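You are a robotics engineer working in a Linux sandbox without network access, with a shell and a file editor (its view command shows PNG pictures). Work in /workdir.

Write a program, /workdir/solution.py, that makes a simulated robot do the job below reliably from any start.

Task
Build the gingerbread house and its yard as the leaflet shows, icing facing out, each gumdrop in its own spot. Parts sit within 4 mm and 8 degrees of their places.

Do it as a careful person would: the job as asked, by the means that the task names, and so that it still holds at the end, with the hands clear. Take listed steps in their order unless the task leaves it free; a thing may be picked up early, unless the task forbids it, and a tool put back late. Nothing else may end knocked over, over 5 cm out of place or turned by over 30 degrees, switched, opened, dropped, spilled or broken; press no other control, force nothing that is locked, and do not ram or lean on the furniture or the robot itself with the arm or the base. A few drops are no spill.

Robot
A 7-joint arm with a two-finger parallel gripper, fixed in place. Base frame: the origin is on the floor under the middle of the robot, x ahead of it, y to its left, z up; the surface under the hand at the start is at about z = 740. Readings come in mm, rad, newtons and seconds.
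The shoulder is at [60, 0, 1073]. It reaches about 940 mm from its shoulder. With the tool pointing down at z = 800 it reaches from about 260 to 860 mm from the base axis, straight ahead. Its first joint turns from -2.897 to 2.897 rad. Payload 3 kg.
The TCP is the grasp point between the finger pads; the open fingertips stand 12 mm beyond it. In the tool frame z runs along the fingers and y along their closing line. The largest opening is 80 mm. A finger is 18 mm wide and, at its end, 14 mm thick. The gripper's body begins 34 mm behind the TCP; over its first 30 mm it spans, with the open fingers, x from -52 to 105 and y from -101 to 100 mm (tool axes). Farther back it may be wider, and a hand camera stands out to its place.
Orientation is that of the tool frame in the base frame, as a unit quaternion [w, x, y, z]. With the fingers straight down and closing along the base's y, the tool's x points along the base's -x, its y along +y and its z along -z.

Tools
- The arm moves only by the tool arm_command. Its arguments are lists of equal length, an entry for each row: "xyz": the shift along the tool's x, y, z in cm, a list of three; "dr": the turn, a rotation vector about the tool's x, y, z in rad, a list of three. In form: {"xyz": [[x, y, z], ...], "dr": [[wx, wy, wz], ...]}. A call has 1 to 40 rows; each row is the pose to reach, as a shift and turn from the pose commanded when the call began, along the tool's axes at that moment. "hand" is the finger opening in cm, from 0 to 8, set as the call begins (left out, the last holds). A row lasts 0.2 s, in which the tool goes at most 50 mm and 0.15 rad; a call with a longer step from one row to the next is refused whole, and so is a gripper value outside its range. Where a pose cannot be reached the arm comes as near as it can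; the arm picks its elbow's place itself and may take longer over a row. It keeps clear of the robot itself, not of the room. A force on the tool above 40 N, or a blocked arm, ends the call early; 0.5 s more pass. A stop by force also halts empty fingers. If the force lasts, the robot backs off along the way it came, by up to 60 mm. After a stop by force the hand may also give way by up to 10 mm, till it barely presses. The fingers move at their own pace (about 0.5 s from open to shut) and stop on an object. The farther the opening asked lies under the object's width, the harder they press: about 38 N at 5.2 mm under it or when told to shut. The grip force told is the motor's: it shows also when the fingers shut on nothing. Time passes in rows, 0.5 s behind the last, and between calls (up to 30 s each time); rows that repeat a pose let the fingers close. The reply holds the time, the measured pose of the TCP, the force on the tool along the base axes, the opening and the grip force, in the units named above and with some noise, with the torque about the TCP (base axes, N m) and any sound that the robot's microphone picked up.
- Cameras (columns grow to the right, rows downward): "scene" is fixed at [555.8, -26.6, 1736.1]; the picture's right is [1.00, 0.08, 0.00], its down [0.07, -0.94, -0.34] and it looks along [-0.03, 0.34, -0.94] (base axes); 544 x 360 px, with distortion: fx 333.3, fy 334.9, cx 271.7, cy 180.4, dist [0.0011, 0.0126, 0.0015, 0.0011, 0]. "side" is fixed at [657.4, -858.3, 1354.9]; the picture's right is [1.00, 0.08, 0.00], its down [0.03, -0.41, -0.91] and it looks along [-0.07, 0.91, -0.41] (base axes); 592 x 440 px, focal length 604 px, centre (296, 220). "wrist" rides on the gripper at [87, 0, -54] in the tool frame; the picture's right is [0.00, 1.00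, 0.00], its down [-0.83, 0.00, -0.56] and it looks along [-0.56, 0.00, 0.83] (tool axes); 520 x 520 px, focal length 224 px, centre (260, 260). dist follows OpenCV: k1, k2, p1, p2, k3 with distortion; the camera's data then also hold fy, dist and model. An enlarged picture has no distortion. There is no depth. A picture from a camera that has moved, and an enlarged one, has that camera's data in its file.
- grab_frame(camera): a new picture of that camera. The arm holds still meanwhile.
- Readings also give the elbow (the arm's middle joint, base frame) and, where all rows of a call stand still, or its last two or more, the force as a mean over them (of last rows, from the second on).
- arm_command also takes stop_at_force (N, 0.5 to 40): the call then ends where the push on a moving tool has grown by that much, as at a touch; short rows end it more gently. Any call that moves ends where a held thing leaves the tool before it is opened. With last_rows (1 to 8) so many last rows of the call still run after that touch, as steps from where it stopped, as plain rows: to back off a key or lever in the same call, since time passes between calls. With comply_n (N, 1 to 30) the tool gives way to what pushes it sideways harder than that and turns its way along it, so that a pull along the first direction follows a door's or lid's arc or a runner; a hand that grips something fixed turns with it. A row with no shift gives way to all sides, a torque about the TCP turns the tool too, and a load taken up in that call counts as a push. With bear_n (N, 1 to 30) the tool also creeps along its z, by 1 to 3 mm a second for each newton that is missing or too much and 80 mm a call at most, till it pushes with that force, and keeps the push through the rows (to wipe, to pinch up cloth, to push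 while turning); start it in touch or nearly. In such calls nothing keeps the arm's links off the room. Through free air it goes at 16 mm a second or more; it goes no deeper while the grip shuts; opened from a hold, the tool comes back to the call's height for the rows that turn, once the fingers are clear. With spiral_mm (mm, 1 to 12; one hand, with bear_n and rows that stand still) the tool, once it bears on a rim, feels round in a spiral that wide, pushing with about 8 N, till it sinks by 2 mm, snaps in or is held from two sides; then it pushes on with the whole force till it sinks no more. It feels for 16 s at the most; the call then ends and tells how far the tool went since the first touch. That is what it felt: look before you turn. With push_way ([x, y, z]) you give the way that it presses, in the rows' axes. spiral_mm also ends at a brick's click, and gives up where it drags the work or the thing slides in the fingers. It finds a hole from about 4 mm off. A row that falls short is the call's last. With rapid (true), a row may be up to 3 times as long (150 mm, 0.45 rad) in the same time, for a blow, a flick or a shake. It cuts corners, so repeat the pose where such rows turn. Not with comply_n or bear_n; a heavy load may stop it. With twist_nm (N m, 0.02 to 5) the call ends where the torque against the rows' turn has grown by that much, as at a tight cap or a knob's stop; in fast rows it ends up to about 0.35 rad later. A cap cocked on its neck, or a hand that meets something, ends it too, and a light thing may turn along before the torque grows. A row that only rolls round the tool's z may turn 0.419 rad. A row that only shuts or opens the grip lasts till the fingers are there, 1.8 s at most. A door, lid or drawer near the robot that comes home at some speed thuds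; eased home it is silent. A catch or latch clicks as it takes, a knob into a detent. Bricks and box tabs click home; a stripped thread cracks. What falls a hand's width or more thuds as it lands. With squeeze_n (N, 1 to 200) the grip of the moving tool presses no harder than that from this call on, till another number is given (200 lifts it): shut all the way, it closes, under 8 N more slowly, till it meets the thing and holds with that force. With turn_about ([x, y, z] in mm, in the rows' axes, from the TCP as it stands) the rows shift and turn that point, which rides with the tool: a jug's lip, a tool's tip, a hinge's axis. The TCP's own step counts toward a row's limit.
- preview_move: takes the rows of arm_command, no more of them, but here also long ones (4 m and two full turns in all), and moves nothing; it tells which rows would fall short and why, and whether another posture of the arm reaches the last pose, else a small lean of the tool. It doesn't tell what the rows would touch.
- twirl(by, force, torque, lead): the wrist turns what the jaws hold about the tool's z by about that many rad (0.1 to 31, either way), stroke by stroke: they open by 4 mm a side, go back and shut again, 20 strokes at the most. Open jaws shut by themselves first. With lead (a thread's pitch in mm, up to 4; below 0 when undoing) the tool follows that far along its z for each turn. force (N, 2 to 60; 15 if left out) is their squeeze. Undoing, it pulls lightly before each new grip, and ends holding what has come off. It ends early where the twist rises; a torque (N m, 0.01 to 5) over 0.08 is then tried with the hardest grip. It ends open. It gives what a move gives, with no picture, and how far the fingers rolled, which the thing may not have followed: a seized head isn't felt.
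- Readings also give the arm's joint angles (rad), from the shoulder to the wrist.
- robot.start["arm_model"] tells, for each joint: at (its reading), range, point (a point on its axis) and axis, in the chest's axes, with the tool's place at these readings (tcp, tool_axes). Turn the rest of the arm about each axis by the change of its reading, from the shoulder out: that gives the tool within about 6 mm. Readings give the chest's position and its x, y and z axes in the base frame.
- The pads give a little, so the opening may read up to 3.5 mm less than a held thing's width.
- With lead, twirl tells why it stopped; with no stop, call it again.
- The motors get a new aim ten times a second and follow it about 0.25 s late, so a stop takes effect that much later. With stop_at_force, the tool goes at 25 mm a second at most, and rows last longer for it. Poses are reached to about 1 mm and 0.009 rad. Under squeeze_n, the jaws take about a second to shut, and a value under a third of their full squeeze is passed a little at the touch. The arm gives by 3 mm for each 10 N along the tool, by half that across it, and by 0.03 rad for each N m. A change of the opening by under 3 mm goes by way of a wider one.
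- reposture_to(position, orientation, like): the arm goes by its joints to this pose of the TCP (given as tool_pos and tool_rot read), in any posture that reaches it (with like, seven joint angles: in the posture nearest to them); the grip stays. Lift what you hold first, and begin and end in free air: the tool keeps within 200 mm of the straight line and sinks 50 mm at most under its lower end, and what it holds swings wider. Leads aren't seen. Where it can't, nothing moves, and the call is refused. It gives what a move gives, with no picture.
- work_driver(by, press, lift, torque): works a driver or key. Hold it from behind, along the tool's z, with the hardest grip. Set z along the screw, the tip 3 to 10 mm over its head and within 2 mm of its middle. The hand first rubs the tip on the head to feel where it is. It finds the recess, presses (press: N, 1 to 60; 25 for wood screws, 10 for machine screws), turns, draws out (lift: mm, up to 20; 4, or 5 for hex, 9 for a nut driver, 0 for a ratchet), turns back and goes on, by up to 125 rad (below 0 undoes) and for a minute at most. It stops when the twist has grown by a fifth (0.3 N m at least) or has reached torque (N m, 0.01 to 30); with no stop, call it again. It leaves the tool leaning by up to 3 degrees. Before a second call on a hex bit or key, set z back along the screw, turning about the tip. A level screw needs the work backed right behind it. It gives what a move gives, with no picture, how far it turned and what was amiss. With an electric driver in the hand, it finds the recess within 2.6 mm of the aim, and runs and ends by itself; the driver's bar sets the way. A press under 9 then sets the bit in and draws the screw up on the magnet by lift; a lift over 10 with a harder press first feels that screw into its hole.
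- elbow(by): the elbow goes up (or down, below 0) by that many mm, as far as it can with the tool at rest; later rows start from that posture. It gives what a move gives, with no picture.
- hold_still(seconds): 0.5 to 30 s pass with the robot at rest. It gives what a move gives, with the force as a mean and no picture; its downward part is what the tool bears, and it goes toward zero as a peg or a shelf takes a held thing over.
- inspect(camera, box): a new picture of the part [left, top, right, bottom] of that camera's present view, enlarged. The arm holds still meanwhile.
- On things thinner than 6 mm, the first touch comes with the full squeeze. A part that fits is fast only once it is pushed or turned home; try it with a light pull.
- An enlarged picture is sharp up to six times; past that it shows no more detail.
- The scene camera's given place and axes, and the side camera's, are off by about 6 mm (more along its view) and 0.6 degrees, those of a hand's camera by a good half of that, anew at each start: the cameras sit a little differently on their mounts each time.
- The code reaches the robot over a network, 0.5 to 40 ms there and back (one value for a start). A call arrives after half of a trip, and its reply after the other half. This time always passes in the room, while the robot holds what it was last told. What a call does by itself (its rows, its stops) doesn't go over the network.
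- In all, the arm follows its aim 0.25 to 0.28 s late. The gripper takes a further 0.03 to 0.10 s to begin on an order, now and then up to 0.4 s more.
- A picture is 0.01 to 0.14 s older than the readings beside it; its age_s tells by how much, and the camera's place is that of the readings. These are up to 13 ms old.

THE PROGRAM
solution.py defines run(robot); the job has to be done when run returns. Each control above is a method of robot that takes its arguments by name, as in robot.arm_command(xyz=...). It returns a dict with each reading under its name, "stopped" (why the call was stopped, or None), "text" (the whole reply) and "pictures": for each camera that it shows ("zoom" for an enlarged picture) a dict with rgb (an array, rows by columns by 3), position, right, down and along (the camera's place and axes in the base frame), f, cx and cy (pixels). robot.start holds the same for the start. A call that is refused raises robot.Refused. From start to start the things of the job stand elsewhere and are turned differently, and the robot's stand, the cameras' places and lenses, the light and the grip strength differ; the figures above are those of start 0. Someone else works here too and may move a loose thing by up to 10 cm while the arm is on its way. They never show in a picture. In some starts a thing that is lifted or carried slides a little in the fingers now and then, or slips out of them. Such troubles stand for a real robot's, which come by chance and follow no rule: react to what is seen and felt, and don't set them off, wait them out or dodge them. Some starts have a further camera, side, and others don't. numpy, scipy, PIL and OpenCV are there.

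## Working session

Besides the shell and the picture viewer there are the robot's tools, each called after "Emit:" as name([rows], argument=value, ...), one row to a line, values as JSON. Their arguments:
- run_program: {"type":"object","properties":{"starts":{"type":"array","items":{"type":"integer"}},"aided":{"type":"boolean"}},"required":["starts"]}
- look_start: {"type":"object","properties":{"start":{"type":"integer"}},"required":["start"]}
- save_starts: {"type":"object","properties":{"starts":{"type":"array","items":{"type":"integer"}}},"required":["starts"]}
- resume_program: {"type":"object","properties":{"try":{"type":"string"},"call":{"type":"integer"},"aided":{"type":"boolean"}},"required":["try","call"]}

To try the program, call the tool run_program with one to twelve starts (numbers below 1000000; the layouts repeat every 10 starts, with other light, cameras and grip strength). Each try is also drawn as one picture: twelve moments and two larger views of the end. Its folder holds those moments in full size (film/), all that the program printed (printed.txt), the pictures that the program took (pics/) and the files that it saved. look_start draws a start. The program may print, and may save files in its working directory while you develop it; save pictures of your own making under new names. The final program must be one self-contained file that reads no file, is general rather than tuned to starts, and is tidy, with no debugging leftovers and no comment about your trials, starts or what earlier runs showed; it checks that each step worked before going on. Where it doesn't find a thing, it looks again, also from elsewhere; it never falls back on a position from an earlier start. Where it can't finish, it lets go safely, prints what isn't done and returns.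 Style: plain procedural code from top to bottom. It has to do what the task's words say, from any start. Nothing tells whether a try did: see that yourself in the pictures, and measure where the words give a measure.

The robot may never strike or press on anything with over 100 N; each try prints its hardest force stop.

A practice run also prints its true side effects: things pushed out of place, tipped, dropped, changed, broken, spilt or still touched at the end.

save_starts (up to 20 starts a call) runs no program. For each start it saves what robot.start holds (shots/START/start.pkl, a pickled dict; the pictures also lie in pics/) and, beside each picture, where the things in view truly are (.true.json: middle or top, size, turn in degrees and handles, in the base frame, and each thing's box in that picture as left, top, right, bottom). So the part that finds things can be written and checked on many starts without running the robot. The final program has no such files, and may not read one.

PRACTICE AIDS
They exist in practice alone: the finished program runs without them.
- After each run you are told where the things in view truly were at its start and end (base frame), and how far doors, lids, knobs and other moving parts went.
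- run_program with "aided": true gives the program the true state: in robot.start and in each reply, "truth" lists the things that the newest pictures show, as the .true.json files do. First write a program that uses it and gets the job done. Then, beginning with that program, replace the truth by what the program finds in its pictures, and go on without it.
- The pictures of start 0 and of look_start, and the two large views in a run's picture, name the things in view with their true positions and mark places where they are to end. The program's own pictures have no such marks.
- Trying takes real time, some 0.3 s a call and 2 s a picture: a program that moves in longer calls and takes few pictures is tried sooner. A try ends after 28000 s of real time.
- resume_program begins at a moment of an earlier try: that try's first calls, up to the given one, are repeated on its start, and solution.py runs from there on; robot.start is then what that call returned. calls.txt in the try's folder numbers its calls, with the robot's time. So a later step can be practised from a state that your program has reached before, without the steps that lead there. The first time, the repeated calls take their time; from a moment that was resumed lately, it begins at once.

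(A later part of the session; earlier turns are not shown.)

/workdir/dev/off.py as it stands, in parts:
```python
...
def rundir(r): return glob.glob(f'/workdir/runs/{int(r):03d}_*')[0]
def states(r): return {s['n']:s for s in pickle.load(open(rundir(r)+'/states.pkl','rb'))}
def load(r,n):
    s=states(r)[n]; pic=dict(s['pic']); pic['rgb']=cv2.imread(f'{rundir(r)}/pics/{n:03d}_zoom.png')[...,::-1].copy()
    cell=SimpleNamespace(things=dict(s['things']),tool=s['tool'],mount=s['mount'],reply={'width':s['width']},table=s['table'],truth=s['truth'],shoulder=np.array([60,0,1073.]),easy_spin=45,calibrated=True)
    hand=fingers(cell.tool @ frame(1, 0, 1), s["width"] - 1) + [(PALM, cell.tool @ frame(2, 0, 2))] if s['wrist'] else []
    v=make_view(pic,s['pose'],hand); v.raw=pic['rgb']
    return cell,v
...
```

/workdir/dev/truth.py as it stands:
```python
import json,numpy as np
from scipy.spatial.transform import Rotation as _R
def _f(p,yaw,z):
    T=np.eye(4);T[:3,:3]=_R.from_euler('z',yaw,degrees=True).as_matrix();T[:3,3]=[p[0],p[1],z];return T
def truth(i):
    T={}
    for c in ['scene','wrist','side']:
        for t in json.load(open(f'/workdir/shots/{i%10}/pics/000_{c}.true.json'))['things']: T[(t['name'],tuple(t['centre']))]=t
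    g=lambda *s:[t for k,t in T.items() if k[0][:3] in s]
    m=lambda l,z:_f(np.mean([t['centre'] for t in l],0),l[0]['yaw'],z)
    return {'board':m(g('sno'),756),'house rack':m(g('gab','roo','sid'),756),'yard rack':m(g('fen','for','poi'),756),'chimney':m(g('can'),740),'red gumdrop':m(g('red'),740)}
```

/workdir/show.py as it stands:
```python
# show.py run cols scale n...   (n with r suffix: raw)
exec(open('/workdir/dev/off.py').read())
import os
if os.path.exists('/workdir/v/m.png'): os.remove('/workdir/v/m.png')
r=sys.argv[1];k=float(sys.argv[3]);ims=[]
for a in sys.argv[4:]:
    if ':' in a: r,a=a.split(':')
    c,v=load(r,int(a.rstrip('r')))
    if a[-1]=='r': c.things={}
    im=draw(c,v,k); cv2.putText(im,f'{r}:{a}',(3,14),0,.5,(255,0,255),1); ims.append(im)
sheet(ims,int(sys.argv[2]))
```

View /workdir/runs/011_start0/film.png

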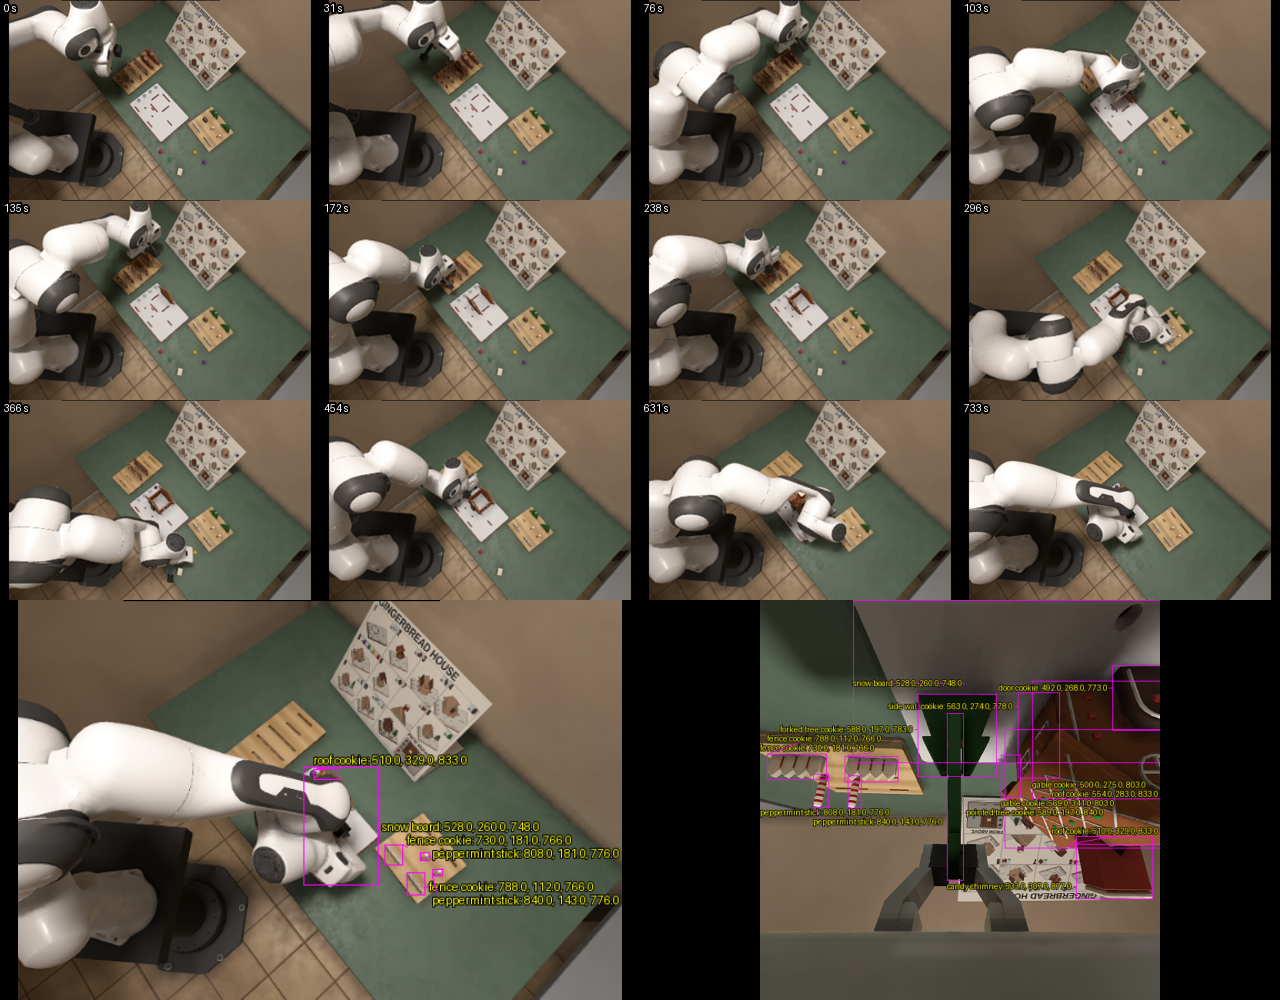

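```bash
cd /workdir; grep -vE "settle|>travel|PIC" runs/011_start0/log.txt | sed 's/  */ /g' | awk '$1<85' | cut -c1-150
```

```text
 0 >seek board _
 1 >confirm board [526. 260. 756. 135. 0. 0.]
 2 . 9 [464.6, 225.7, 1030.8] F [0.4, 0.5, -0.3] w 80.1 [mean force: [0.79, -0.62, -0.04]]
 2 <travel True [1.0, -0.23, -0.478, 2.409, -0.131, 0.939, 0.099] [ 0.33 -0.05 -0.8 0.06 -0.22 0.08]
 3 fit board 1 [ 0.19 -2.39 -4.59 0.96 0.47 4.51] share 0.35 -> [527.7 255.7 751.4 134.5 0.4 1. ]
 3 fit board 1 [ 0.19 0.53 -4.26 -0.12 -0.31 4.53] share 0.91 -> [526.5 254.2 751.7 -45.5 -0.3 -0.1]
 3 <confirm True
 3 <seek None
 3 >calibrate
 4 . 14 [489.4, 323.2, 950.9] F [0.6, -0.6, -0.7] w 80.1 
 5 . 2 [489.5, 323.0, 951.1] F [1.0, 1.0, 0.4] w 80.1 [mean force: [0.05, -0.15, -0.03]]
 7 . 13 [621.0, 268.1, 911.5] F [0.4, -0.2, -0.3] w 80.1 
 8 . 2 [620.9, 268.1, 910.2] F [0.1, -0.2, 0.1] w 80.1 [mean force: [0.27, 0.07, 0.03]]
 10 . 12 [508.8, 194.6, 966.5] F [-0.2, 0.7, 0.3] w 80.1 
 11 . 2 [508.9, 194.6, 966.4] F [-0.2, 0.1, 0.3] w 80.1 [mean force: [0.19, 0.09, 0.34]]
 13 . 12 [448.9, 323.2, 930.5] F [-0.6, 0.6, -0.4] w 80.1 
 14 . 2 [449.1, 323.0, 930.6] F [0.5, -0.3, -0.4] w 80.1 [mean force: [0.05, 0.03, -0.07]]
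 16 . 12 [554.0, 269.9, 943.4] F [-0.5, -0.2, -0.7] w 80.1 
 17 . 2 [554.0, 269.9, 943.5] F [0.8, -0.4, -0.1] w 80.1 [mean force: [0.04, 0.19, -0.14]]
 18 fit board 1 [-4.45 -0.43 -0.18 0.02 0.33 0.04] share 0.93 -> [523.1 257.1 751.5 -45.4 0. -0.1]
 18 fit board 1 [-3.08 -2.51 2.02 -0.15 0.29 0.16] share 0.99 -> [522.6 254.6 753.7 -45.3 -0. -0.3]
 18 fit board 1 [ 0.39 2.77 -0.35 0.03 0.09 0.04] share 0.9 -> [528.8 255.9 751.4 -45.4 -0.2 -0.1]
 18 fit board 1 [0.52 6.06 1.69 0.42 0.02 0.2 ] share 0.99 -> [531.2 258.1 753.4 -45.3 -0.3 0.3]
 18 fit board 1 [-5.46 4.43 -0.17 0.17 0.34 0.02] share 0.98 -> [525.9 261.2 751.5 -45.4 0. 0. ]
 18 fit board 1 [ 0.06 -0.04 0.07 0.13 0.1 0.01] share 0.93 -> [526.1 258.1 756.3 -45.4 -0.2 -0. ]
 18 fit board 1 [-0.03 0.01 0.17 0.07 0.27 0. ] share 0.99 -> [526. 258.2 756.4 -45.4 -0. -0.1]
 18 fit board 1 [ 0.29 -0.3 -0.15 0.12 0.32 -0. ] share 0.9 -> [526. 257.7 756.1 -45.4 0. -0. ]
 18 fit board 1 [-0.05 0.28 -0.16 0.29 0.21 0.04] share 1.0 -> [526.2 258.4 756.1 -45.4 -0.1 0.2]
 18 fit board 1 [ 0.27 -0.11 -0.14 -0.06 0.24 -0.05] share 0.99 -> [526.2 257.9 756.1 -45.5 -0.1 -0.2]
 18 <calibrate None [ 85.7 2.8 -57.6 89.9 0.1 -34.4] 740.229436049324
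 18 >seek house rack _
 18 >confirm house rack [388. 494. 756.2 140. 0. 0. ]
 19 . 26 [349.7, 436.3, 1030.6] F [0.4, -0.5, -0.3] w 80.1 [mean force: [0.11, -0.06, -0.06]]
 19 <travel True [0.586, -0.026, 0.396, 2.206, 0.014, 0.963, -0.01] [-0.75 -0.02 -0.37 -0.06 0.36 -0.05]
 20 fit house rack 7 [ 0.22 8.36 0. 0. 0. -2.1 ] share 0.44 -> [382.5 487.7 756.2 137.9 0. 0. ]
 20 fit house rack 7 [-0.25 -8.3 0. 0. 0. -2.13] share 0.86 -> [382.5 487.8 756.2 -42.1 0. 0. ]
 20 <confirm False
 21 >confirm house rack [382. 494. 756.2 140. 0. 0. ]
 22 . 4 [343.9, 435.8, 1030.3] F [0.4, -0.5, -0.3] w 80.1 [mean force: [0.31, -0.05, 0.14]]
 22 <travel True [0.59, -0.038, 0.401, 2.222, 0.017, 0.958, -0.009] [-0.44 0.13 -0.07 0.1 0.05 0.18]
 23 fit house rack 7 [-2.24 8.51 0. 0. 0. 2.75] share 0.31 -> [413.6 522.4 756.2 137.7 0. 0. ]
 23 fit house rack 7 [ 2.18 -8.33 0. 0. 0. 2.76] share 0.53 -> [413.7 522.6 756.2 -42.2 0. 0. ]
 23 <confirm False
 24 >confirm house rack [418. 530. 756.2 135. 0. 0. ]
 25 . 5 [379.5, 472.0, 1030.0] F [-0.6, -1.0, 0.5] w 80.1 [mean force: [0.28, 0.11, -0.1]]
 25 <travel True [0.59, 0.115, 0.398, 2.046, -0.056, 0.991, 0.033] [-0.39 -0.57 0.23 0.15 -0.05 -0.25]
 26 fit house rack 7 [-3.53 3.52 0. 0. 0. -2.16] share 0.45 -> [382.4 489. 756.2 137.8 0. 0. ]
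 26 fit house rack 7 [ 3.52 -3.46 0. 0. 0. -2.16] share 0.85 -> [382.5 489.1 756.2 -42.2 0. 0. ]
 26 <confirm False
 27 . 12 [589.0, 179.7, 1028.7] F [-0.3, 0.0, 0.2] w 80.1 [mean force: [0.56, -0.7, -0.49]]
 27 <travel True [0.243, 0.079, 0.084, 2.084, -0.003, 0.986, 0.003] [ 1.35 -1.05 1.53 -0.17 0.32 0.22]
 30 . 20 [70.7, 560.2, 1029.5] F [-0.1, 0.4, 0.7] w 80.1 [mean force: [-0.58, -0.23, 0.01]]
 30 <travel True [0.864, 0.105, 0.703, 2.079, -0.084, 0.99, 0.061] [-0.19 0.45 0.73 0.08 0.24 -0.01]
 31 >confirm house rack [382. 500. 756.2 140. 0. 0. ]
 32 . 11 [343.3, 441.1, 1029.4] F [-0.7, 0.1, 0.1] w 80.1 [mean force: [1.0, -0.68, 0.11]]
 32 <travel True [0.564, -0.028, 0.433, 2.215, 0.017, 0.946, -0.014] [ 0.47 0.64 0.83 -0.04 -0.41 -0.02]
 33 fit house rack 7 [ 0.36 7.76 0. 0. 0. -2.2 ] share 0.44 -> [382.7 488.3 756.2 137.8 0. 0. ]
 33 fit house rack 7 [-0.38 -7.8 0. 0. 0. -2.25] share 0.87 -> [382.7 488.3 756.2 -42.2 0. 0. ]
 33 <confirm True
 33 <seek None
 33 >seek yard rack _
 33 >confirm yard rack [814. 188. 756.2 -48. 0. 0. ]
 34 . 17 [746.7, 172.5, 1031.4] F [-0.8, -0.6, 1.0] w 80.1 [mean force: [0.4, -0.51, 0.19]]
 34 <travel True [0.264, 0.539, -0.023, 1.405, 0.012, 1.201, -0.007] [-0.95 1.23 -1.17 -0.03 0.23 -0.26]
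 35 fit yard rack 8 [ 0.73 -4.01 0. 0. 0. 3.72] share 0.73 -> [805.2 185. 756.2 -50.3 0. 0. ]
 35 fit yard rack 8 [-0.68 3.56 0. 0. 0. 3.77] share 0.29 -> [805.5 185.4 756.2 129.8 0. 0. ]
 35 <confirm True
 35 <seek None
 35 >seek leaflet _
 35 >confirm leaflet [668. 570. 740.2 -52. 0. 0. ]
 36 . 12 [586.4, 491.8, 1028.2] F [-0.3, -0.5, 0.7] w 80.1 [mean force: [-0.42, 0.46, -0.26]]
 36 <travel True [0.623, 0.593, 0.176, 1.335, -0.106, 1.222, 0.059] [-0.31 -1.25 2.03 0.11 0.04 0.33]
 37 fit leaflet 1 [-12.45 -15.07 2.78 0.27 1.13 -0.31] share 0.39 -> [ 749. 819.3 743. -168.3 1.1 0.3]
 37 <confirm False
 37 >confirm leaflet [732. 490. 740.2 -48. 0. 0. ]
 38 . 6 [642.1, 424.7, 1029.6] F [0.4, -0.4, -0.3] w 80.1 [mean force: [-0.02, -0.32, 0.19]]
 38 <travel True [0.532, 0.59, 0.134, 1.335, -0.08, 1.222, 0.04] [-0.5 0.19 0.63 -0. 0. -0.13]
 39 fit leaflet 1 [-13.55 -8.37 2.42 -0.55 0.3 1. ] share 0.66 -> [ 575.2 945.2 742.6 -103. 0.3 -0.5]
 39 <confirm True
 39 <seek None
 39 >seek purple gumdrop _
 39 >confirm purple gumdrop [778. 14. 740.2 0. 0. 0. ]
 40 . 14 [708.4, 13.4, 1032.3] F [0.1, -0.5, -0.7] w 80.1 [mean force: [-0.25, -0.89, -0.1]]
 40 <travel True [0.106, 0.335, -0.098, 1.721, 0.04, 1.084, -0.028] [-0.4 0.75 -2.07 -0.23 -0.23 -0.15]
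 41 fit gumdrop 1 [-2.2 3.34 0. 0. 0. 0. ] share 0.97 -> [775.8 11.3 740.2 0. 0. 0. ]
 41 <confirm True
 41 <seek None
 41 >seek green gumdrop _
 41 >confirm green gumdrop [604. 11. 740.2 0. 0. 0. ]
 42 . 8 [532.9, 9.1, 1029.4] F [0.2, 0.1, 1.0] w 80.1 [mean force: [-1.01, -0.21, -0.31]]
 42 <travel True [0.119, -0.171, -0.096, 2.377, -0.028, 0.937, 0.026] [ 1.12 -0.48 0.83 0.46 0.12 0.34]
 43 fit gumdrop 1 [-2.52 0.41 0. 0. 0. 0. ] share 1.0 -> [601.5 8.4 740.2 0. 0. 0. ]
 43 <confirm True
 43 <seek None
 43 >seek yellow gumdrop _
 43 >confirm yellow gumdrop [727. 59. 740.2 0. 0. 0. ]
 44 . 7 [658.0, 53.8, 1030.4] F [0.5, 0.6, 0.0] w 80.1 [mean force: [0.81, -0.1, -0.14]]
 44 <travel True [0.148, 0.195, -0.065, 1.923, 0.021, 1.028, -0.014] [-0.81 0.89 -0.17 -0.24 0.22 -0.11]
 45 fit gumdrop 1 [7.5 3.85 0. 0. 0. 0. ] share 1.0 -> [728.5 56.8 740.2 0. 0. 0. ]
 45 <confirm True
 45 <seek None
 45 >seek red gumdrop _
 45 >confirm red gumdrop [550. 50. 740.2 0. 0. 0. ]
 46 . 8 [481.2, 42.1, 1030.0] F [0.4, 0.9, 0.4] w 80.1 [mean force: [-0.72, 0.21, -0.43]]
 46 <travel True [0.152, -0.326, -0.049, 2.532, -0.024, 0.932, 0.021] [-0.75 -0.89 0.23 0.24 -0.22 0.2 ]
 47 fit gumdrop 1 [ 6.72 -1.21 0. 0. 0. 0. ] share 0.97 -> [550.7 45.8 740.2 0. 0. 0. ]
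 47 <confirm True
 47 <seek None
 47 >seek chimney _
 47 >confirm chimney [652. -37. 740.2 90. 0. 0. ]
 48 . 7 [581.5, -31.3, 1029.5] F [0.9, 0.2, -0.1] w 80.1 [mean force: [0.42, -0.47, 0.2]]
 48 <travel True [0.075, -0.028, -0.136, 2.215, 0.002, 0.956, -0.009] [ 0.72 1.28 0.73 -0.34 0.13 -0.61]
 49 fit chimney 1 [-2.06 0.95 0. 0. 0. 3.06] share 0.7 -> [650.6 -41.7 740.2 78.1 0. 0. ]
 49 fit chimney 1 [ 1.52 8.98 0. 0. 0. 33.56] share 0.38 -> [644.6 -45.3 740.2 168.6 0. 0. ]
 49 fit chimney 1 [ 7.43 -2.69 0. 0. 0. 0.03] share 0.18 -> [ 644.1 -39.3 740.2 -165. 0. 0. ]
 49 <confirm True
 49 <seek None
 49 >pick back gable
 49 >choose_grip back gable
 50 <choose_grip cost 0.3 grip [ 0. 0. 88. 0. 0. 180.] turn 0
 51 . 27 [463.3, 573.4, 903.0] F [-0.2, 0.2, 0.0] w 21.6 {'hand': 2.1} 
 51 <travel True [0.654, 0.686, 0.374, 1.56, -0.29, 0.949, -1.278] [ 2.43 -2.21 1.23 0.04 0.11 0.31]
 52 fit house rack 7 [-0.38 0.26 0. 0. 0. 0.28] share 0.8 -> [382.6 488.7 756.2 -42. 0. 0. ]
 53 . 3 [460.1, 573.8, 880.4] F [-0.7, 0.2, -0.7] w 21.6 
 54 . 11 [458.8, 574.2, 844.3] F [0.1, 0.0, -0.1] w 21.6 {'stop_at_force': 5} 
 55 . 2 [459.9, 574.2, 844.2] F [0.1, 0.4, 0.4] w 21.6 {'stop_at_force': 5} 
 56 . 3 [459.9, 574.2, 844.2] F [-0.1, 0.1, -0.4] w 6.4 {'hand': 0.0} [mean force: [0.23, 0.13, 0.18]]
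 57 . 9 [459.9, 574.3, 904.6] F [-0.6, 0.4, -0.5] w 6.4 
 57 <pick cost 0.3 grip [ 0. 0. 88. 0. 0. 180.] turn 0
 57 >place back gable cost 0.3 grip [ 0. 0. 88. 0. 0. 180.] turn 0
 58 . 35 [561.9, 337.8, 877.5] F [-1.1, -1.0, -1.4] w 6.4 
 58 <travel True [0.672, 0.433, -0.079, 2.011, 0.031, 0.703, 1.363] [ 0.77 1.24 0.95 0.18 -0.21 -0.24]
 58 >look_at_work back gable
 59 fit gable 1 [ 0.3 -0.02 0.83 -0.42 -0.12 -0.09] share 0.96 -> [561.7 338. 876.7 134.9 0.9 179.9]
 60 fit board 1 [-0.14 0.4 0. 0. 0. 0.06] share 0.97 -> [526.2 258.6 756.2 -45.4 -0.3 -0.1]
 60 <look_at_work None
 61 . 3 [562.0, 336.5, 862.1] F [0.0, -0.7, -0.9] w 6.4 
 62 . 3 [562.2, 336.4, 857.2] F [0.1, 0.0, -0.8] w 6.4 {'stop_at_force': 5} 
 63 . 2 [562.1, 335.5, 855.9] F [0.4, -0.7, -0.6] w 6.4 {'stop_at_force': 5} 
 64 . 2 [561.0, 336.4, 856.1] F [-0.3, -0.4, 0.1] w 6.4 {'stop_at_force': 5} 
 65 . 2 [562.2, 336.5, 856.7] F [-0.7, 0.0, -0.4] w 6.4 {'stop_at_force': 5} 
 66 . 2 [562.0, 336.7, 855.7] F [0.3, 0.2, -0.2] w 6.4 {'stop_at_force': 5} 
 67 . 2 [562.1, 335.5, 856.4] F [0.1, 0.3, 0.3] w 6.4 {'stop_at_force': 5} 
 68 . 2 [562.1, 336.6, 856.3] F [-0.8, 0.6, -0.7] w 6.4 {'stop_at_force': 5} 
 69 . 2 [562.2, 336.6, 856.4] F [0.3, 0.5, -0.3] w 6.4 {'stop_at_force': 5} 
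 70 . 2 [561.1, 335.6, 856.3] F [-0.6, 0.4, -0.4] w 6.4 {'stop_at_force': 5} 
 71 . 2 [562.1, 336.7, 856.2] F [-0.1, 0.2, -0.6] w 6.4 {'stop_at_force': 5} 
 72 . 4 [562.1, 336.7, 850.7] F [0.2, 0.1, -0.4] w 6.4 {'stop_at_force': 4} 
 73 . 7 [562.0, 336.5, 844.1] F [-0.2, -0.8, 3.1] w 6.4 {'stop_at_force': 6} 
 74 . 3 [562.1, 336.8, 844.1] F [-0.1, -0.2, 0.7] w 6.4 {'stop_at_force': 6} STOP stopped in row 3: the force on the tool changed by as much as was as
 75 . 2 [562.2, 336.8, 844.1] F [-0.5, -0.1, 0.2] w 6.4 [mean force: [-0.34, -0.31, 0.1]]
 76 . 3 [562.1, 336.8, 844.1] F [-0.1, 0.5, 0.4] w 15.5 {'hand': 1.5} [mean force: [0.02, -0.14, 0.1]]
 77 . 7 [562.8, 336.5, 894.6] F [0.0, 0.8, -0.2] w 15.5 
 78 fit board 2 [-0.29 -0.18 0. 0. 0. -0.08] share 0.93 -> [525.9 258.6 756.2 -45.4 -0.3 -0.1]
 78 fit gable 1 [-0.18 0.14 -1.32 -0.1 -0.3 -0.28] share 0.96 -> [561.9 335.9 754.6 134.3 0. 0. ]
 78 <place None
 78 >pick front gable
 78 >choose_grip front gable
 79 <choose_grip cost 0.0 grip [ 0. 0. 88. 0. 0. 180.] turn 0
 80 . 36 [427.7, 540.2, 904.2] F [0.3, 0.6, -0.2] w 21.6 {'hand': 2.1} 
 80 <travel True [0.661, 0.538, 0.349, 1.796, -0.239, 0.85, -1.286] [-0.88 0.56 0.03 0.08 0.21 -0.02]
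 81 fit house rack 6 [0.14 0.13 0. 0. 0. 0.04] share 0.79 -> [382.8 488.7 756.2 -41.9 0. 0. ]
 82 . 3 [429.0, 540.0, 879.4] F [0.3, -0.5, -0.4] w 21.6 
 83 . 10 [429.3, 541.0, 844.5] F [-0.3, 0.6, 0.0] w 21.6 {'stop_at_force': 5} 
 84 . 2 [428.4, 539.7, 844.6] F [0.0, -0.8, -0.7] w 21.6 {'stop_at_force': 5} 
```

```bash
cd /workdir && cat > lg.py <<'E'
# lg.py run from to [all]  : compact log
import sys,glob,re
r,a,b=map(int,sys.argv[1:4]); full=len(sys.argv)>4
L=open(glob.glob(f'/workdir/runs/{r:03d}_*')[0]+'/log.txt').read().split('\n')
ins=0;cnt=0
for l in L:
    l=re.sub(r' +',' ',l).strip()
    if not l or not l.split()[0].isdigit() or not a<=int(l.split()[0])<=b: continue
    if '>settle' in l: ins=1;cnt=0;continue
    if '<settle' in l: ins=0;l+=f' n={cnt}'
    if ins and not full and 'STOP' not in l: cnt+=1;continue
    if re.search(r'>travel|PIC|>choose|look_at_work|<place|<pick|<seek',l): continue
    l=re.sub(r'\[mean force[^]]*\]\]','',l).replace("{'stop_at_force': ",'{s').replace('stopped in row','').replace(': the force on the tool changed by as much as was asked; the commanded pose now lies on the row','')
    l=l.replace(', ',' ').replace('[ ','[').replace(' 0. 0. 0.','').replace("'hand': ",'h')
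    if '>place' in l: l=l[:l.index('cost')]
    if '<travel True' in l and not full: continue
    if ' fit ' in l and not full: l=l[:l.index('->')]
    print(l[:210])
E
python3 lg.py 11 85 600 | grep -E "fit|choose|>pick|STOP|SHORT" | cut -c1-110
```

```text
95 fit gable 1 [0.21 -0.05 0.84 -0.45 -0.12 -0.11] share 0.98 
96 fit board 2 [0.46 -0.25 0. -0. 0. 0.04] share 0.83 
110 . 3 [497.4 273.0 844.7] F [0.1 0.2 0.9] w 6.4 {s6} STOP  3: the force on the tool changed by as much as wa
114 fit board 3 [0.1 -0.24 0. 0. -0. 0. ] share 0.87 
114 fit gable 1 [-0.11 0.39 -1.62 0.1 -0.05 -0.12] share 0.95 
114 >pick left wall
115 <choose_grip cost 0.5 grip [0. 0. 46. 0. 0. 180.] turn 0
117 fit house rack 5 [0.48 -0.23 -0.28] share 0.57 
127 fit wall 1 [-0.08 -0.08 0.45 -0.09 0.04 0.31] share 0.95 
128 fit board 3 [-0.39 -0.22 0. 0. -0. 0.03] share 0.73 
140 . 4 [498.2 335.8 864.2] F [0.8 -0.5 0.6] w 6.6 {s4} STOP  4: the force on the tool changed by as much as w
143 . 5 [498.2 336.3 863.9] F [-0.5 -0.9 0.7] w 6.6 {s4} STOP  5: the force on the tool changed by as much as 
146 . 4 [498.4 335.9 864.5] F [-0.5 0.1 -0.2] w 6.6 {s4} STOP  4: the force on the tool changed by as much as 
157 . 4 [497.3 336.6 863.2] F [0.3 0.8 0.0] w 6.6 {s4} STOP  4: the force on the tool changed by as much as wa
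166 . 4 [497.4 335.4 864.1] F [-0.1 0.2 1.0] w 6.6 {s4} STOP  3: the force on the tool changed by as much as w
173 . 7 [497.8 336.0 802.1] F [0.3 0.7 0.9] w 6.6 {s6} STOP  7: the force on the tool changed by as much as wa
177 fit board 4 [-0.09 0.3 -0. -0. 0. 0.04] share 0.76 
177 fit wall 1 [0.75 0.32 -0.4 0.09 -0.32 -0.49] share 0.8 
177 >pick right wall
178 <choose_grip cost 1.6 grip [0. 0. 46. 180. 0. 180.] turn 0
180 fit house rack 4 [0.12 -0.08 0.18] share 0.57 
187 fit wall 1 [-0.43 -0.13 1.22 -0.01 0.06 0.19] share 0.97 
188 fit board 4 [0.24 -0.1 -0. 0. -0. -0.12] share 0.67 
200 . 5 [561.7 271.6 863.0] F [-0.8 0.1 1.1] w 6.3 {s4} STOP  5: the force on the tool changed by as much as w
213 . 7 [560.5 272.4 801.8] F [0.5 0.1 0.5] w 6.3 {s6} STOP  7: the force on the tool changed by as much as wa
217 fit board 5 [0.04 0.47 -0. -0. 0. -0. ] share 0.71 
217 fit wall 1 [0.51 -0.07 -1.6 0.07 0.15 0.08] share 0.89 
217 >pick door
218 <choose_grip cost 3.8 grip [0. -10. 22. -90. 40. -180.] turn 0
220 fit yard rack 8 [0.22 0.72 0.02] share 0.62 
229 fit door 1 [-0.4 -0.11 0.7 -0.06 0.07 0.07] share 0.87 
230 fit board 5 [-0.06 -0.28 -0. -0. 0. -0.1 ] share 0.65 
238 . 7 [483.2 258.4 777.8] F [0.1 -0.4 0.4] w 29.3 {s6} STOP  7: the force on the tool changed by as much as 
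242 fit board 6 [0.05 -0.43 -0.21] share 0.62 
242 fit door 1 [0.1 1.28 -4.69 -0.85 -0.02 -0.23] share 0.74 
242 >pick purple gumdrop
243 <choose_grip cost 6.6 grip [0. 0. 19. -90. -10. 180.] turn 60
245 fit gumdrop 1 [-0.76 0.18 0. ] share 1.0 
252 fit gumdrop 1 [0.22 -0.17 -0.15 -0.11 0.06 -0.04] share 0.95 
253 fit board 6 [0.23 0.32 -0. -0. -0. 0.41] share 0.68 
262 . 4 [496.6 394.7 770.1] F [0.3 0.4 0.6] w 17.2 {s6} STOP  4: the force on the tool changed by as much as w
266 fit board 7 [-0.24 0.12 -0.01] share 0.72 
266 fit gumdrop 1 [-0.43 0.67 0.03 -0.57 0.04 0. ] share 0.97 
266 >pick green gumdrop
267 <choose_grip cost 3.7 grip [0. 0. 19. -90. -10. 180.] turn 90
269 fit gumdrop 1 [-0.56 1.39 0. ] share 0.97 
279 fit gumdrop 1 [0.42 0.15 0.06 0.15 0.11 0.01] share 0.87 
280 fit board 7 [0.59 -0.06 0. -0. 0. -0.06] share 0.73 
292 . 5 [466.8 365.7 770.5] F [-0.1 0.0 0.7] w 17.3 {s4} STOP  5: the force on the tool changed by as much as 
293 . 3 [466.8 365.7 770.5] F [-1.4 0.2 0.7] w 16.9 {s6} STOP  3: the force on the tool changed by as much as 
297 fit board 8 [-0.38 -0.12 0. 0. -0. 0.05] share 0.79 
297 fit gumdrop 1 [-0.23 -0.3 -0.49 0.56 -0.32 -0.08] share 0.97 
297 >pick yellow gumdrop
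298 <choose_grip cost 4.0 grip [0. 0. 19. 180. 10. 180.] turn 0
300 fit gumdrop 1 [-0.31 -0.21 0. ] share 0.93 
308 <choose_grip cost 4.0 grip [0. 0. 19. 180. 10. 180.] turn 0
310 fit gumdrop 1 [-0.15 0.8 0. ] share 0.95 
326 fit gumdrop 1 [-0.28 0.59 -0.26 -0.14 -0.03 0.04] share 0.35 
327 fit board 8 [0.14 0.28 -0.05] share 0.7 
332 . 3 [438.1 336.9 769.8] F [-0.5 -0.2 2.3] w 17.1 {s6} STOP  3: the force on the tool changed by as much as
336 fit board 9 [-0.27 2.12 0. -0. 0. -1.33] share 0.61 
336 fit gumdrop 1 [0.46 -0.89 1.01 1.01 -0.64 -0.53] share 1.0 
336 >pick red gumdrop
337 <choose_grip cost 1.1 grip [0. 0. 19. -30. 0. 180.] turn 90
340 fit gumdrop 1 [-1.23 0.14 0. ] share 1.0 
346 fit gumdrop 1 [0.73 0.01 0.02 0.09 0.14 0.02] share 0.95 
347 fit board 9 [-0.04 0.6 0. -0. 0. 0.39] share 0.76 
360 . 4 [411.3 312.6 770.1] F [-1.1 -0.3 0.9] w 17.2 {s6} STOP  4: the force on the tool changed by as much as
364 fit board 10 [-0.15 -0. -0.03] share 0.73 
364 fit gumdrop 1 [-0.58 -0.41 -0.28 0.19 0.71 0.16] share 1.0 
364 >pick left roof
365 <choose_grip cost 0.1 grip [0. 0. 81. 0. 0. 180.] turn 0
367 fit house rack 3 [-0.91 -0.05 -0.02] share 0.83 
374 fit roof 1 [-0.13 -0.12 0.89 -0.32 0.14 0.13] share 0.94 
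375 fit board 10 [-0.34 -0.84 -0.46] share 0.57 
379 . 8 [530.6 307.5 863.3] F [-0.5 0.7 0.2] w 6.2 {s2.5} STOP  8: the force on the tool changed by as much as
384 fit board 11 [-0.24 -0.17 0.12] share 0.67 
384 fit roof 1 [-0.2 0.49 -2.12 -0.14 -0.28 -0.08] share 0.66 
384 >pick right roof
385 <choose_grip cost 1.6 grip [0. 0. 81. 180. 0. 180.] turn 0
387 fit house rack 2 [1.27 0.23 -0.18] share 0.88 
394 fit roof 1 [-0.5 0.18 0.5 -0.11 -0.28 -0.24] share 0.77 
395 fit board 11 [0.51 0.98 0.18] share 0.55 
398 . 9 [542.6 294.8 878.5] F [-1.2 1.4 0.0] w 6.2 {s2.5} STOP  5: the force on the tool changed by as much as
399 . 7 [542.5 295.1 877.9] F [0.1 1.1 1.1] w 6.2 {s2.5} STOP  4: the force on the tool changed by as much as 
400 . 6 [542.3 295.2 877.5] F [-0.3 0.7 0.3] w 6.2 {s2.5} STOP  4: the force on the tool changed by as much as
401 . 6 [542.3 295.4 877.5] F [-0.7 0.8 0.8] w 6.2 {s2.5} STOP  4: the force on the tool changed by as much as
406 fit board 12 [-0.15 0.19 0. -0. 0. 0.18] share 0.68 
406 fit roof 1 [-0.6 -0.31 1.2 -0.56 0.04 0.01] share 0.78 
406 >pick chimney
407 <choose_grip cost 0.0 grip [0. 0. 32. 90. 0. 180.] turn 180
409 fit chimney 1 [0.06 0.02 -1.8 ] share 0.57 
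415 fit chimney 1 [-0.74 0.46 0.39 0.81 -0.26 -0.69] share 0.6 
416 fit board 12 [0.14 -0.58 -0.19] share 0.75 
420 . 8 [531.9 305.4 889.5] F [-0.1 0.2 1.1] w 31.9 {s2.5} STOP  8: the force on the tool changed by as much a
424 fit board 13 [-0.07 0.39 -0. -0. 0. 0.03] share 0.74 
424 fit chimney 1 [0.61 2.15 -2.08 1.04 0.44 -0.15] share 0.78 
424 >pick forked tree
425 <choose_grip cost 6.7 grip [0. 0. 56. 0. -30. 180.] turn 180
427 fit yard rack 7 [-0.45 -0.3 -0.01] share 0.72 
433 fit forked tree 1 [-0. -0.22 0.52 -0.44 0.06 0.51] share 0.82 
434 fit board 13 [-0.05 0.03 0. -0. 0. 0.07] share 0.65 
448 . 3 [588.4 196.7 812.3] F [0.2 0.1 0.3] w 6.6 {s6} STOP  3: the force on the tool changed by as much as wa
452 fit board 14 [-0.18 0. -0. 0. 0. -0.12] share 0.68 
452 fit forked tree 1 [0.67 -0.34 -2.63 -0.19 -0.58 -0.19] share 0.86 
452 >pick pointed tree
453 SHORT row 9 (row 9: the arm is stretched; short by 15.0 mm and 0.017 rad; another posture of the arm reach
454 <choose_grip cost 17.9 grip [0. 0. 80. 180. 40. 180.] turn 180
456 fit yard rack 6 [-0.13 0.49 -0.09] share 0.82 
463 fit pointed tree 1 [0.31 0.34 0.63 -0.13 -0.3 -0.42] share 0.75 
464 fit board 14 [-0.01 0.05 0.1 ] share 0.58 
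488 . 5 [588.3 197.6 873.8] F [0.7 0.1 1.1] w 6.4 {s4} STOP  3: the force on the tool changed by as much as wa
500 . 4 [587.8 196.6 873.7] F [0.2 -0.7 0.4] w 6.4 {s4} STOP  3: the force on the tool changed by as much as w
512 . 4 [587.4 197.1 873.8] F [0.4 0.0 0.2] w 6.4 {s4} STOP  3: the force on the tool changed by as much as wa
515 . 5 [588.6 196.2 873.7] F [-1.1 0.6 0.4] w 6.4 {s4} STOP  4: the force on the tool changed by as much as w
527 . 4 [588.6 198.3 873.7] F [1.6 0.0 0.2] w 6.4 {s4} STOP  4: the force on the tool changed by as much as wa
539 . 4 [586.8 195.7 873.7] F [-1.0 0.1 0.0] w 6.4 {s4} STOP  3: the force on the tool changed by as much as w
```

```bash
cd /workdir && python3 show.py 11 3 1.25 127 177 424 452 463 242; python3 lg.py 11 300 336 | cut -c1-120;  python3 lg.py 11 464 490 | cut -c1-120
```

```text
300 fit gumdrop 1 [-0.31 -0.21 0. ] share 0.93 
301 . 3 [728.1 56.7 795.0] F [-1.0 0.3 0.1] w 33.7
302 . 10 [728.3 57.2 760.1] F [0.1 -0.2 0.0] w 33.7 {s5}
304 <settle True [-0.02 0.26 -0.07 -0.21 0.02 0.25] n=2
305 . 3 [728.2 57.0 759.3] F [0.4 -0.1 -0.3] w 16.7 {h0.0} 
306 . 3 [728.2 57.0 759.3] F [0.4 0.3 -0.9] w 34.0 {h3.4} 
307 . 5 [728.0 56.9 818.9] F [-0.6 -0.8 -0.5] w 34.0
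308 <choose_grip cost 4.0 grip [0. 0. 19. 180. 10. 180.] turn 0
309 . 16 [728.7 57.1 818.9] F [0.3 0.0 -0.2] w 34.0 {h3.4}
310 fit gumdrop 1 [-0.15 0.8 0. ] share 0.95 
311 . 3 [728.3 57.6 795.6] F [0.2 -0.1 -0.4] w 34.0
312 . 11 [727.5 56.7 758.8] F [0.2 -0.5 0.6] w 34.0 {s5}
322 <settle True [-0.59 -0.05 0.44 0.1 0.02 -0.12] n=10
323 . 3 [727.5 57.3 758.9] F [0.1 -1.8 -0.2] w 17.1 {h0.0} 
324 . 9 [727.2 57.2 819.8] F [0.1 0.3 -0.3] w 17.1
324 >place yellow gumdrop 
325 . 26 [439.6 337.7 799.7] F [-0.8 -0.3 -0.6] w 17.1
326 fit gumdrop 1 [-0.28 0.59 -0.26 -0.14 -0.03 0.04] share 0.35 
327 fit board 8 [0.14 0.28 -0.05] share 0.7 
328 . 4 [438.9 335.7 782.4] F [-0.3 0.1 -0.3] w 17.1
330 <settle True [0.29 0.08 0.05 0.32 0.05 -0.07] n=2
331 . 4 [438.2 336.9 769.8] F [-0.3 0.4 0.2] w 17.1 {s4}
332 . 3 [438.1 336.9 769.8] F [-0.5 -0.2 2.3] w 17.1 {s6} STOP  3: the force on the tool changed by as much as was asked
333 . 2 [438.1 336.9 769.8] F [0.2 0.1 0.6] w 17.1
334 . 3 [438.1 336.9 769.8] F [-0.7 0.1 -0.2] w 28.1 {h2.8} 
335 . 6 [438.2 337.2 819.5] F [-0.3 1.3 0.3] w 28.1
336 fit board 9 [-0.27 2.12 0. -0. 0. -1.33] share 0.61 
336 fit gumdrop 1 [0.46 -0.89 1.01 1.01 -0.64 -0.53] share 1.0 
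336 >pick red gumdrop
464 fit board 14 [-0.01 0.05 0.1 ] share 0.58 
465 . 4 [589.1 197.9 909.4] F [0.7 0.5 -1.3] w 6.4
475 <settle True [-0.12 -0.45 -0.75 0.1 -0.14 -0.05] n=10
476 . 5 [588.4 196.8 897.6] F [0.5 -0.3 -0.7] w 6.4 {s4}
477 . 4 [588.2 197.8 881.1] F [-0.2 0.4 0.1] w 6.4
487 <settle True [-0.99 0.71 -0.3 0.28 -0.21 -0. ] n=10
488 . 5 [588.3 197.6 873.8] F [0.7 0.1 1.1] w 6.4 {s4} STOP  3: the force on the tool changed by as much as was asked; t
489 . 2 [588.0 197.2 877.9] F [0.8 -0.3 0.3] w 6.4[ WARN:0@0.380] global loadsave.cpp:275 findDecoder imread_('/workdir/runs/011_start0/pics/127_zoom.png'): can't open/read file: check file path/integrity
Traceback (most recent call last):
  File "/workdir/show.py", line 8, in <module>
    c,v=load(r,int(a.rstrip('r')))
        ~~~~^^^^^^^^^^^^^^^^^^^^^^
  File "<string>", line 27, in load
TypeError: 'NoneType' object is not subscriptable
```

View /workdir/v/m.png

```text
The path /workdir/v/m.png does not exist. Please provide a valid path.
```

```bash
cd /workdir && ls runs/011_start0/pics | grep png | tr '\n' ' '; grep -c PIC runs/011_start0/log.txt; sed -n '45,62p' runs/011_start0/calls.txt; df -h /workdir | tail -1; du -sh runs/011_start0
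```

```text
000_scene.png 000_side.png 000_wrist.png 001_zoom.png 003_zoom.png 007_zoom.png 011_zoom.png 014_zoom.png 018_zoom.png 021_zoom.png 024_zoom.png 025_zoom.png 027_zoom.png 028_zoom.png 030_zoom.png 033_zoom.png 034_zoom.png 036_zoom.png 039_zoom.png 041_zoom.png 044_zoom.png 046_zoom.png 049_zoom.png 051_zoom.png 053_zoom.png 056_zoom.png 058_zoom.png 062_zoom.png 071_zoom.png 072_zoom.png 093_zoom.png 097_zoom.png 113_zoom.png 114_zoom.png 134_zoom.png 138_zoom.png 149_zoom.png 150_zoom.png 204_zoom.png 208_zoom.png 216_zoom.png 217_zoom.png 248_zoom.png 251_zoom.png 261_zoom.png 262_zoom.png 275_zoom.png 278_zoom.png 286_zoom.png 287_zoom.png 301_zoom.png 304_zoom.png 315_zoom.png 316_zoom.png 334_zoom.png 338_zoom.png 348_zoom.png 365_zoom.png 366_zoom.png 376_zoom.png 380_zoom.png 387_zoom.png 388_zoom.png 405_zoom.png 408_zoom.png 416_zoom.png 417_zoom.png 426_zoom.png 430_zoom.png 437_zoom.png 438_zoom.png 450_zoom.png 453_zoom.png 459_zoom.png 460_zoom.png 468_zoom.png 472_zoom.png 478_zoom.png 479_zoom.png 498_zoom.png 502_zoom.png 509_zoom.png 510_zoom.png 80
45 64.3 s inspect
46 66.8 s arm_command
47 66.8 s inspect
48 69.1 s arm_command
49 69.1 s inspect
50 69.9 s preview_move
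51 75.8 s arm_command
52 75.8 s inspect
53 77.1 s arm_command
54 79.8 s arm_command
55 80.7 s arm_command
56 82.1 s arm_command
57 84.4 s arm_command
58 91.9 s arm_command
59 91.9 s inspect
60 92.0 s inspect
61 93.2 s arm_command
62 94.3 s arm_command
/dev/vda        252G  1.7G   80G   2% /
29M	runs/011_start0
```

```bash
cd /workdir && python3 - <<'E'
s=open('dev/off.py').read()
s=s.replace("def states(r): return {s['n']:s for s in pickle.load(open(rundir(r)+'/states.pkl','rb'))}","""import functools
@functools.cache
def states(r):
    S=pickle.load(open(rundir(r)+'/states.pkl','rb')); F=sorted(glob.glob(rundir(r)+'/pics/*_zoom.png'),key=lambda f:int(f.split('/')[-1].split('_')[0]))
    for s,f in zip(S,F[-len(S):]): s['file']=f
    return {s['n']:s for s in S}""").replace("cv2.imread(f'{rundir(r)}/pics/{n:03d}_zoom.png')","cv2.imread(s['file'])")
open('dev/off.py','w').write(s)
E
python3 show.py 11 3 1.25 127 177 424 452 463 242
```

```text
(no output)
```

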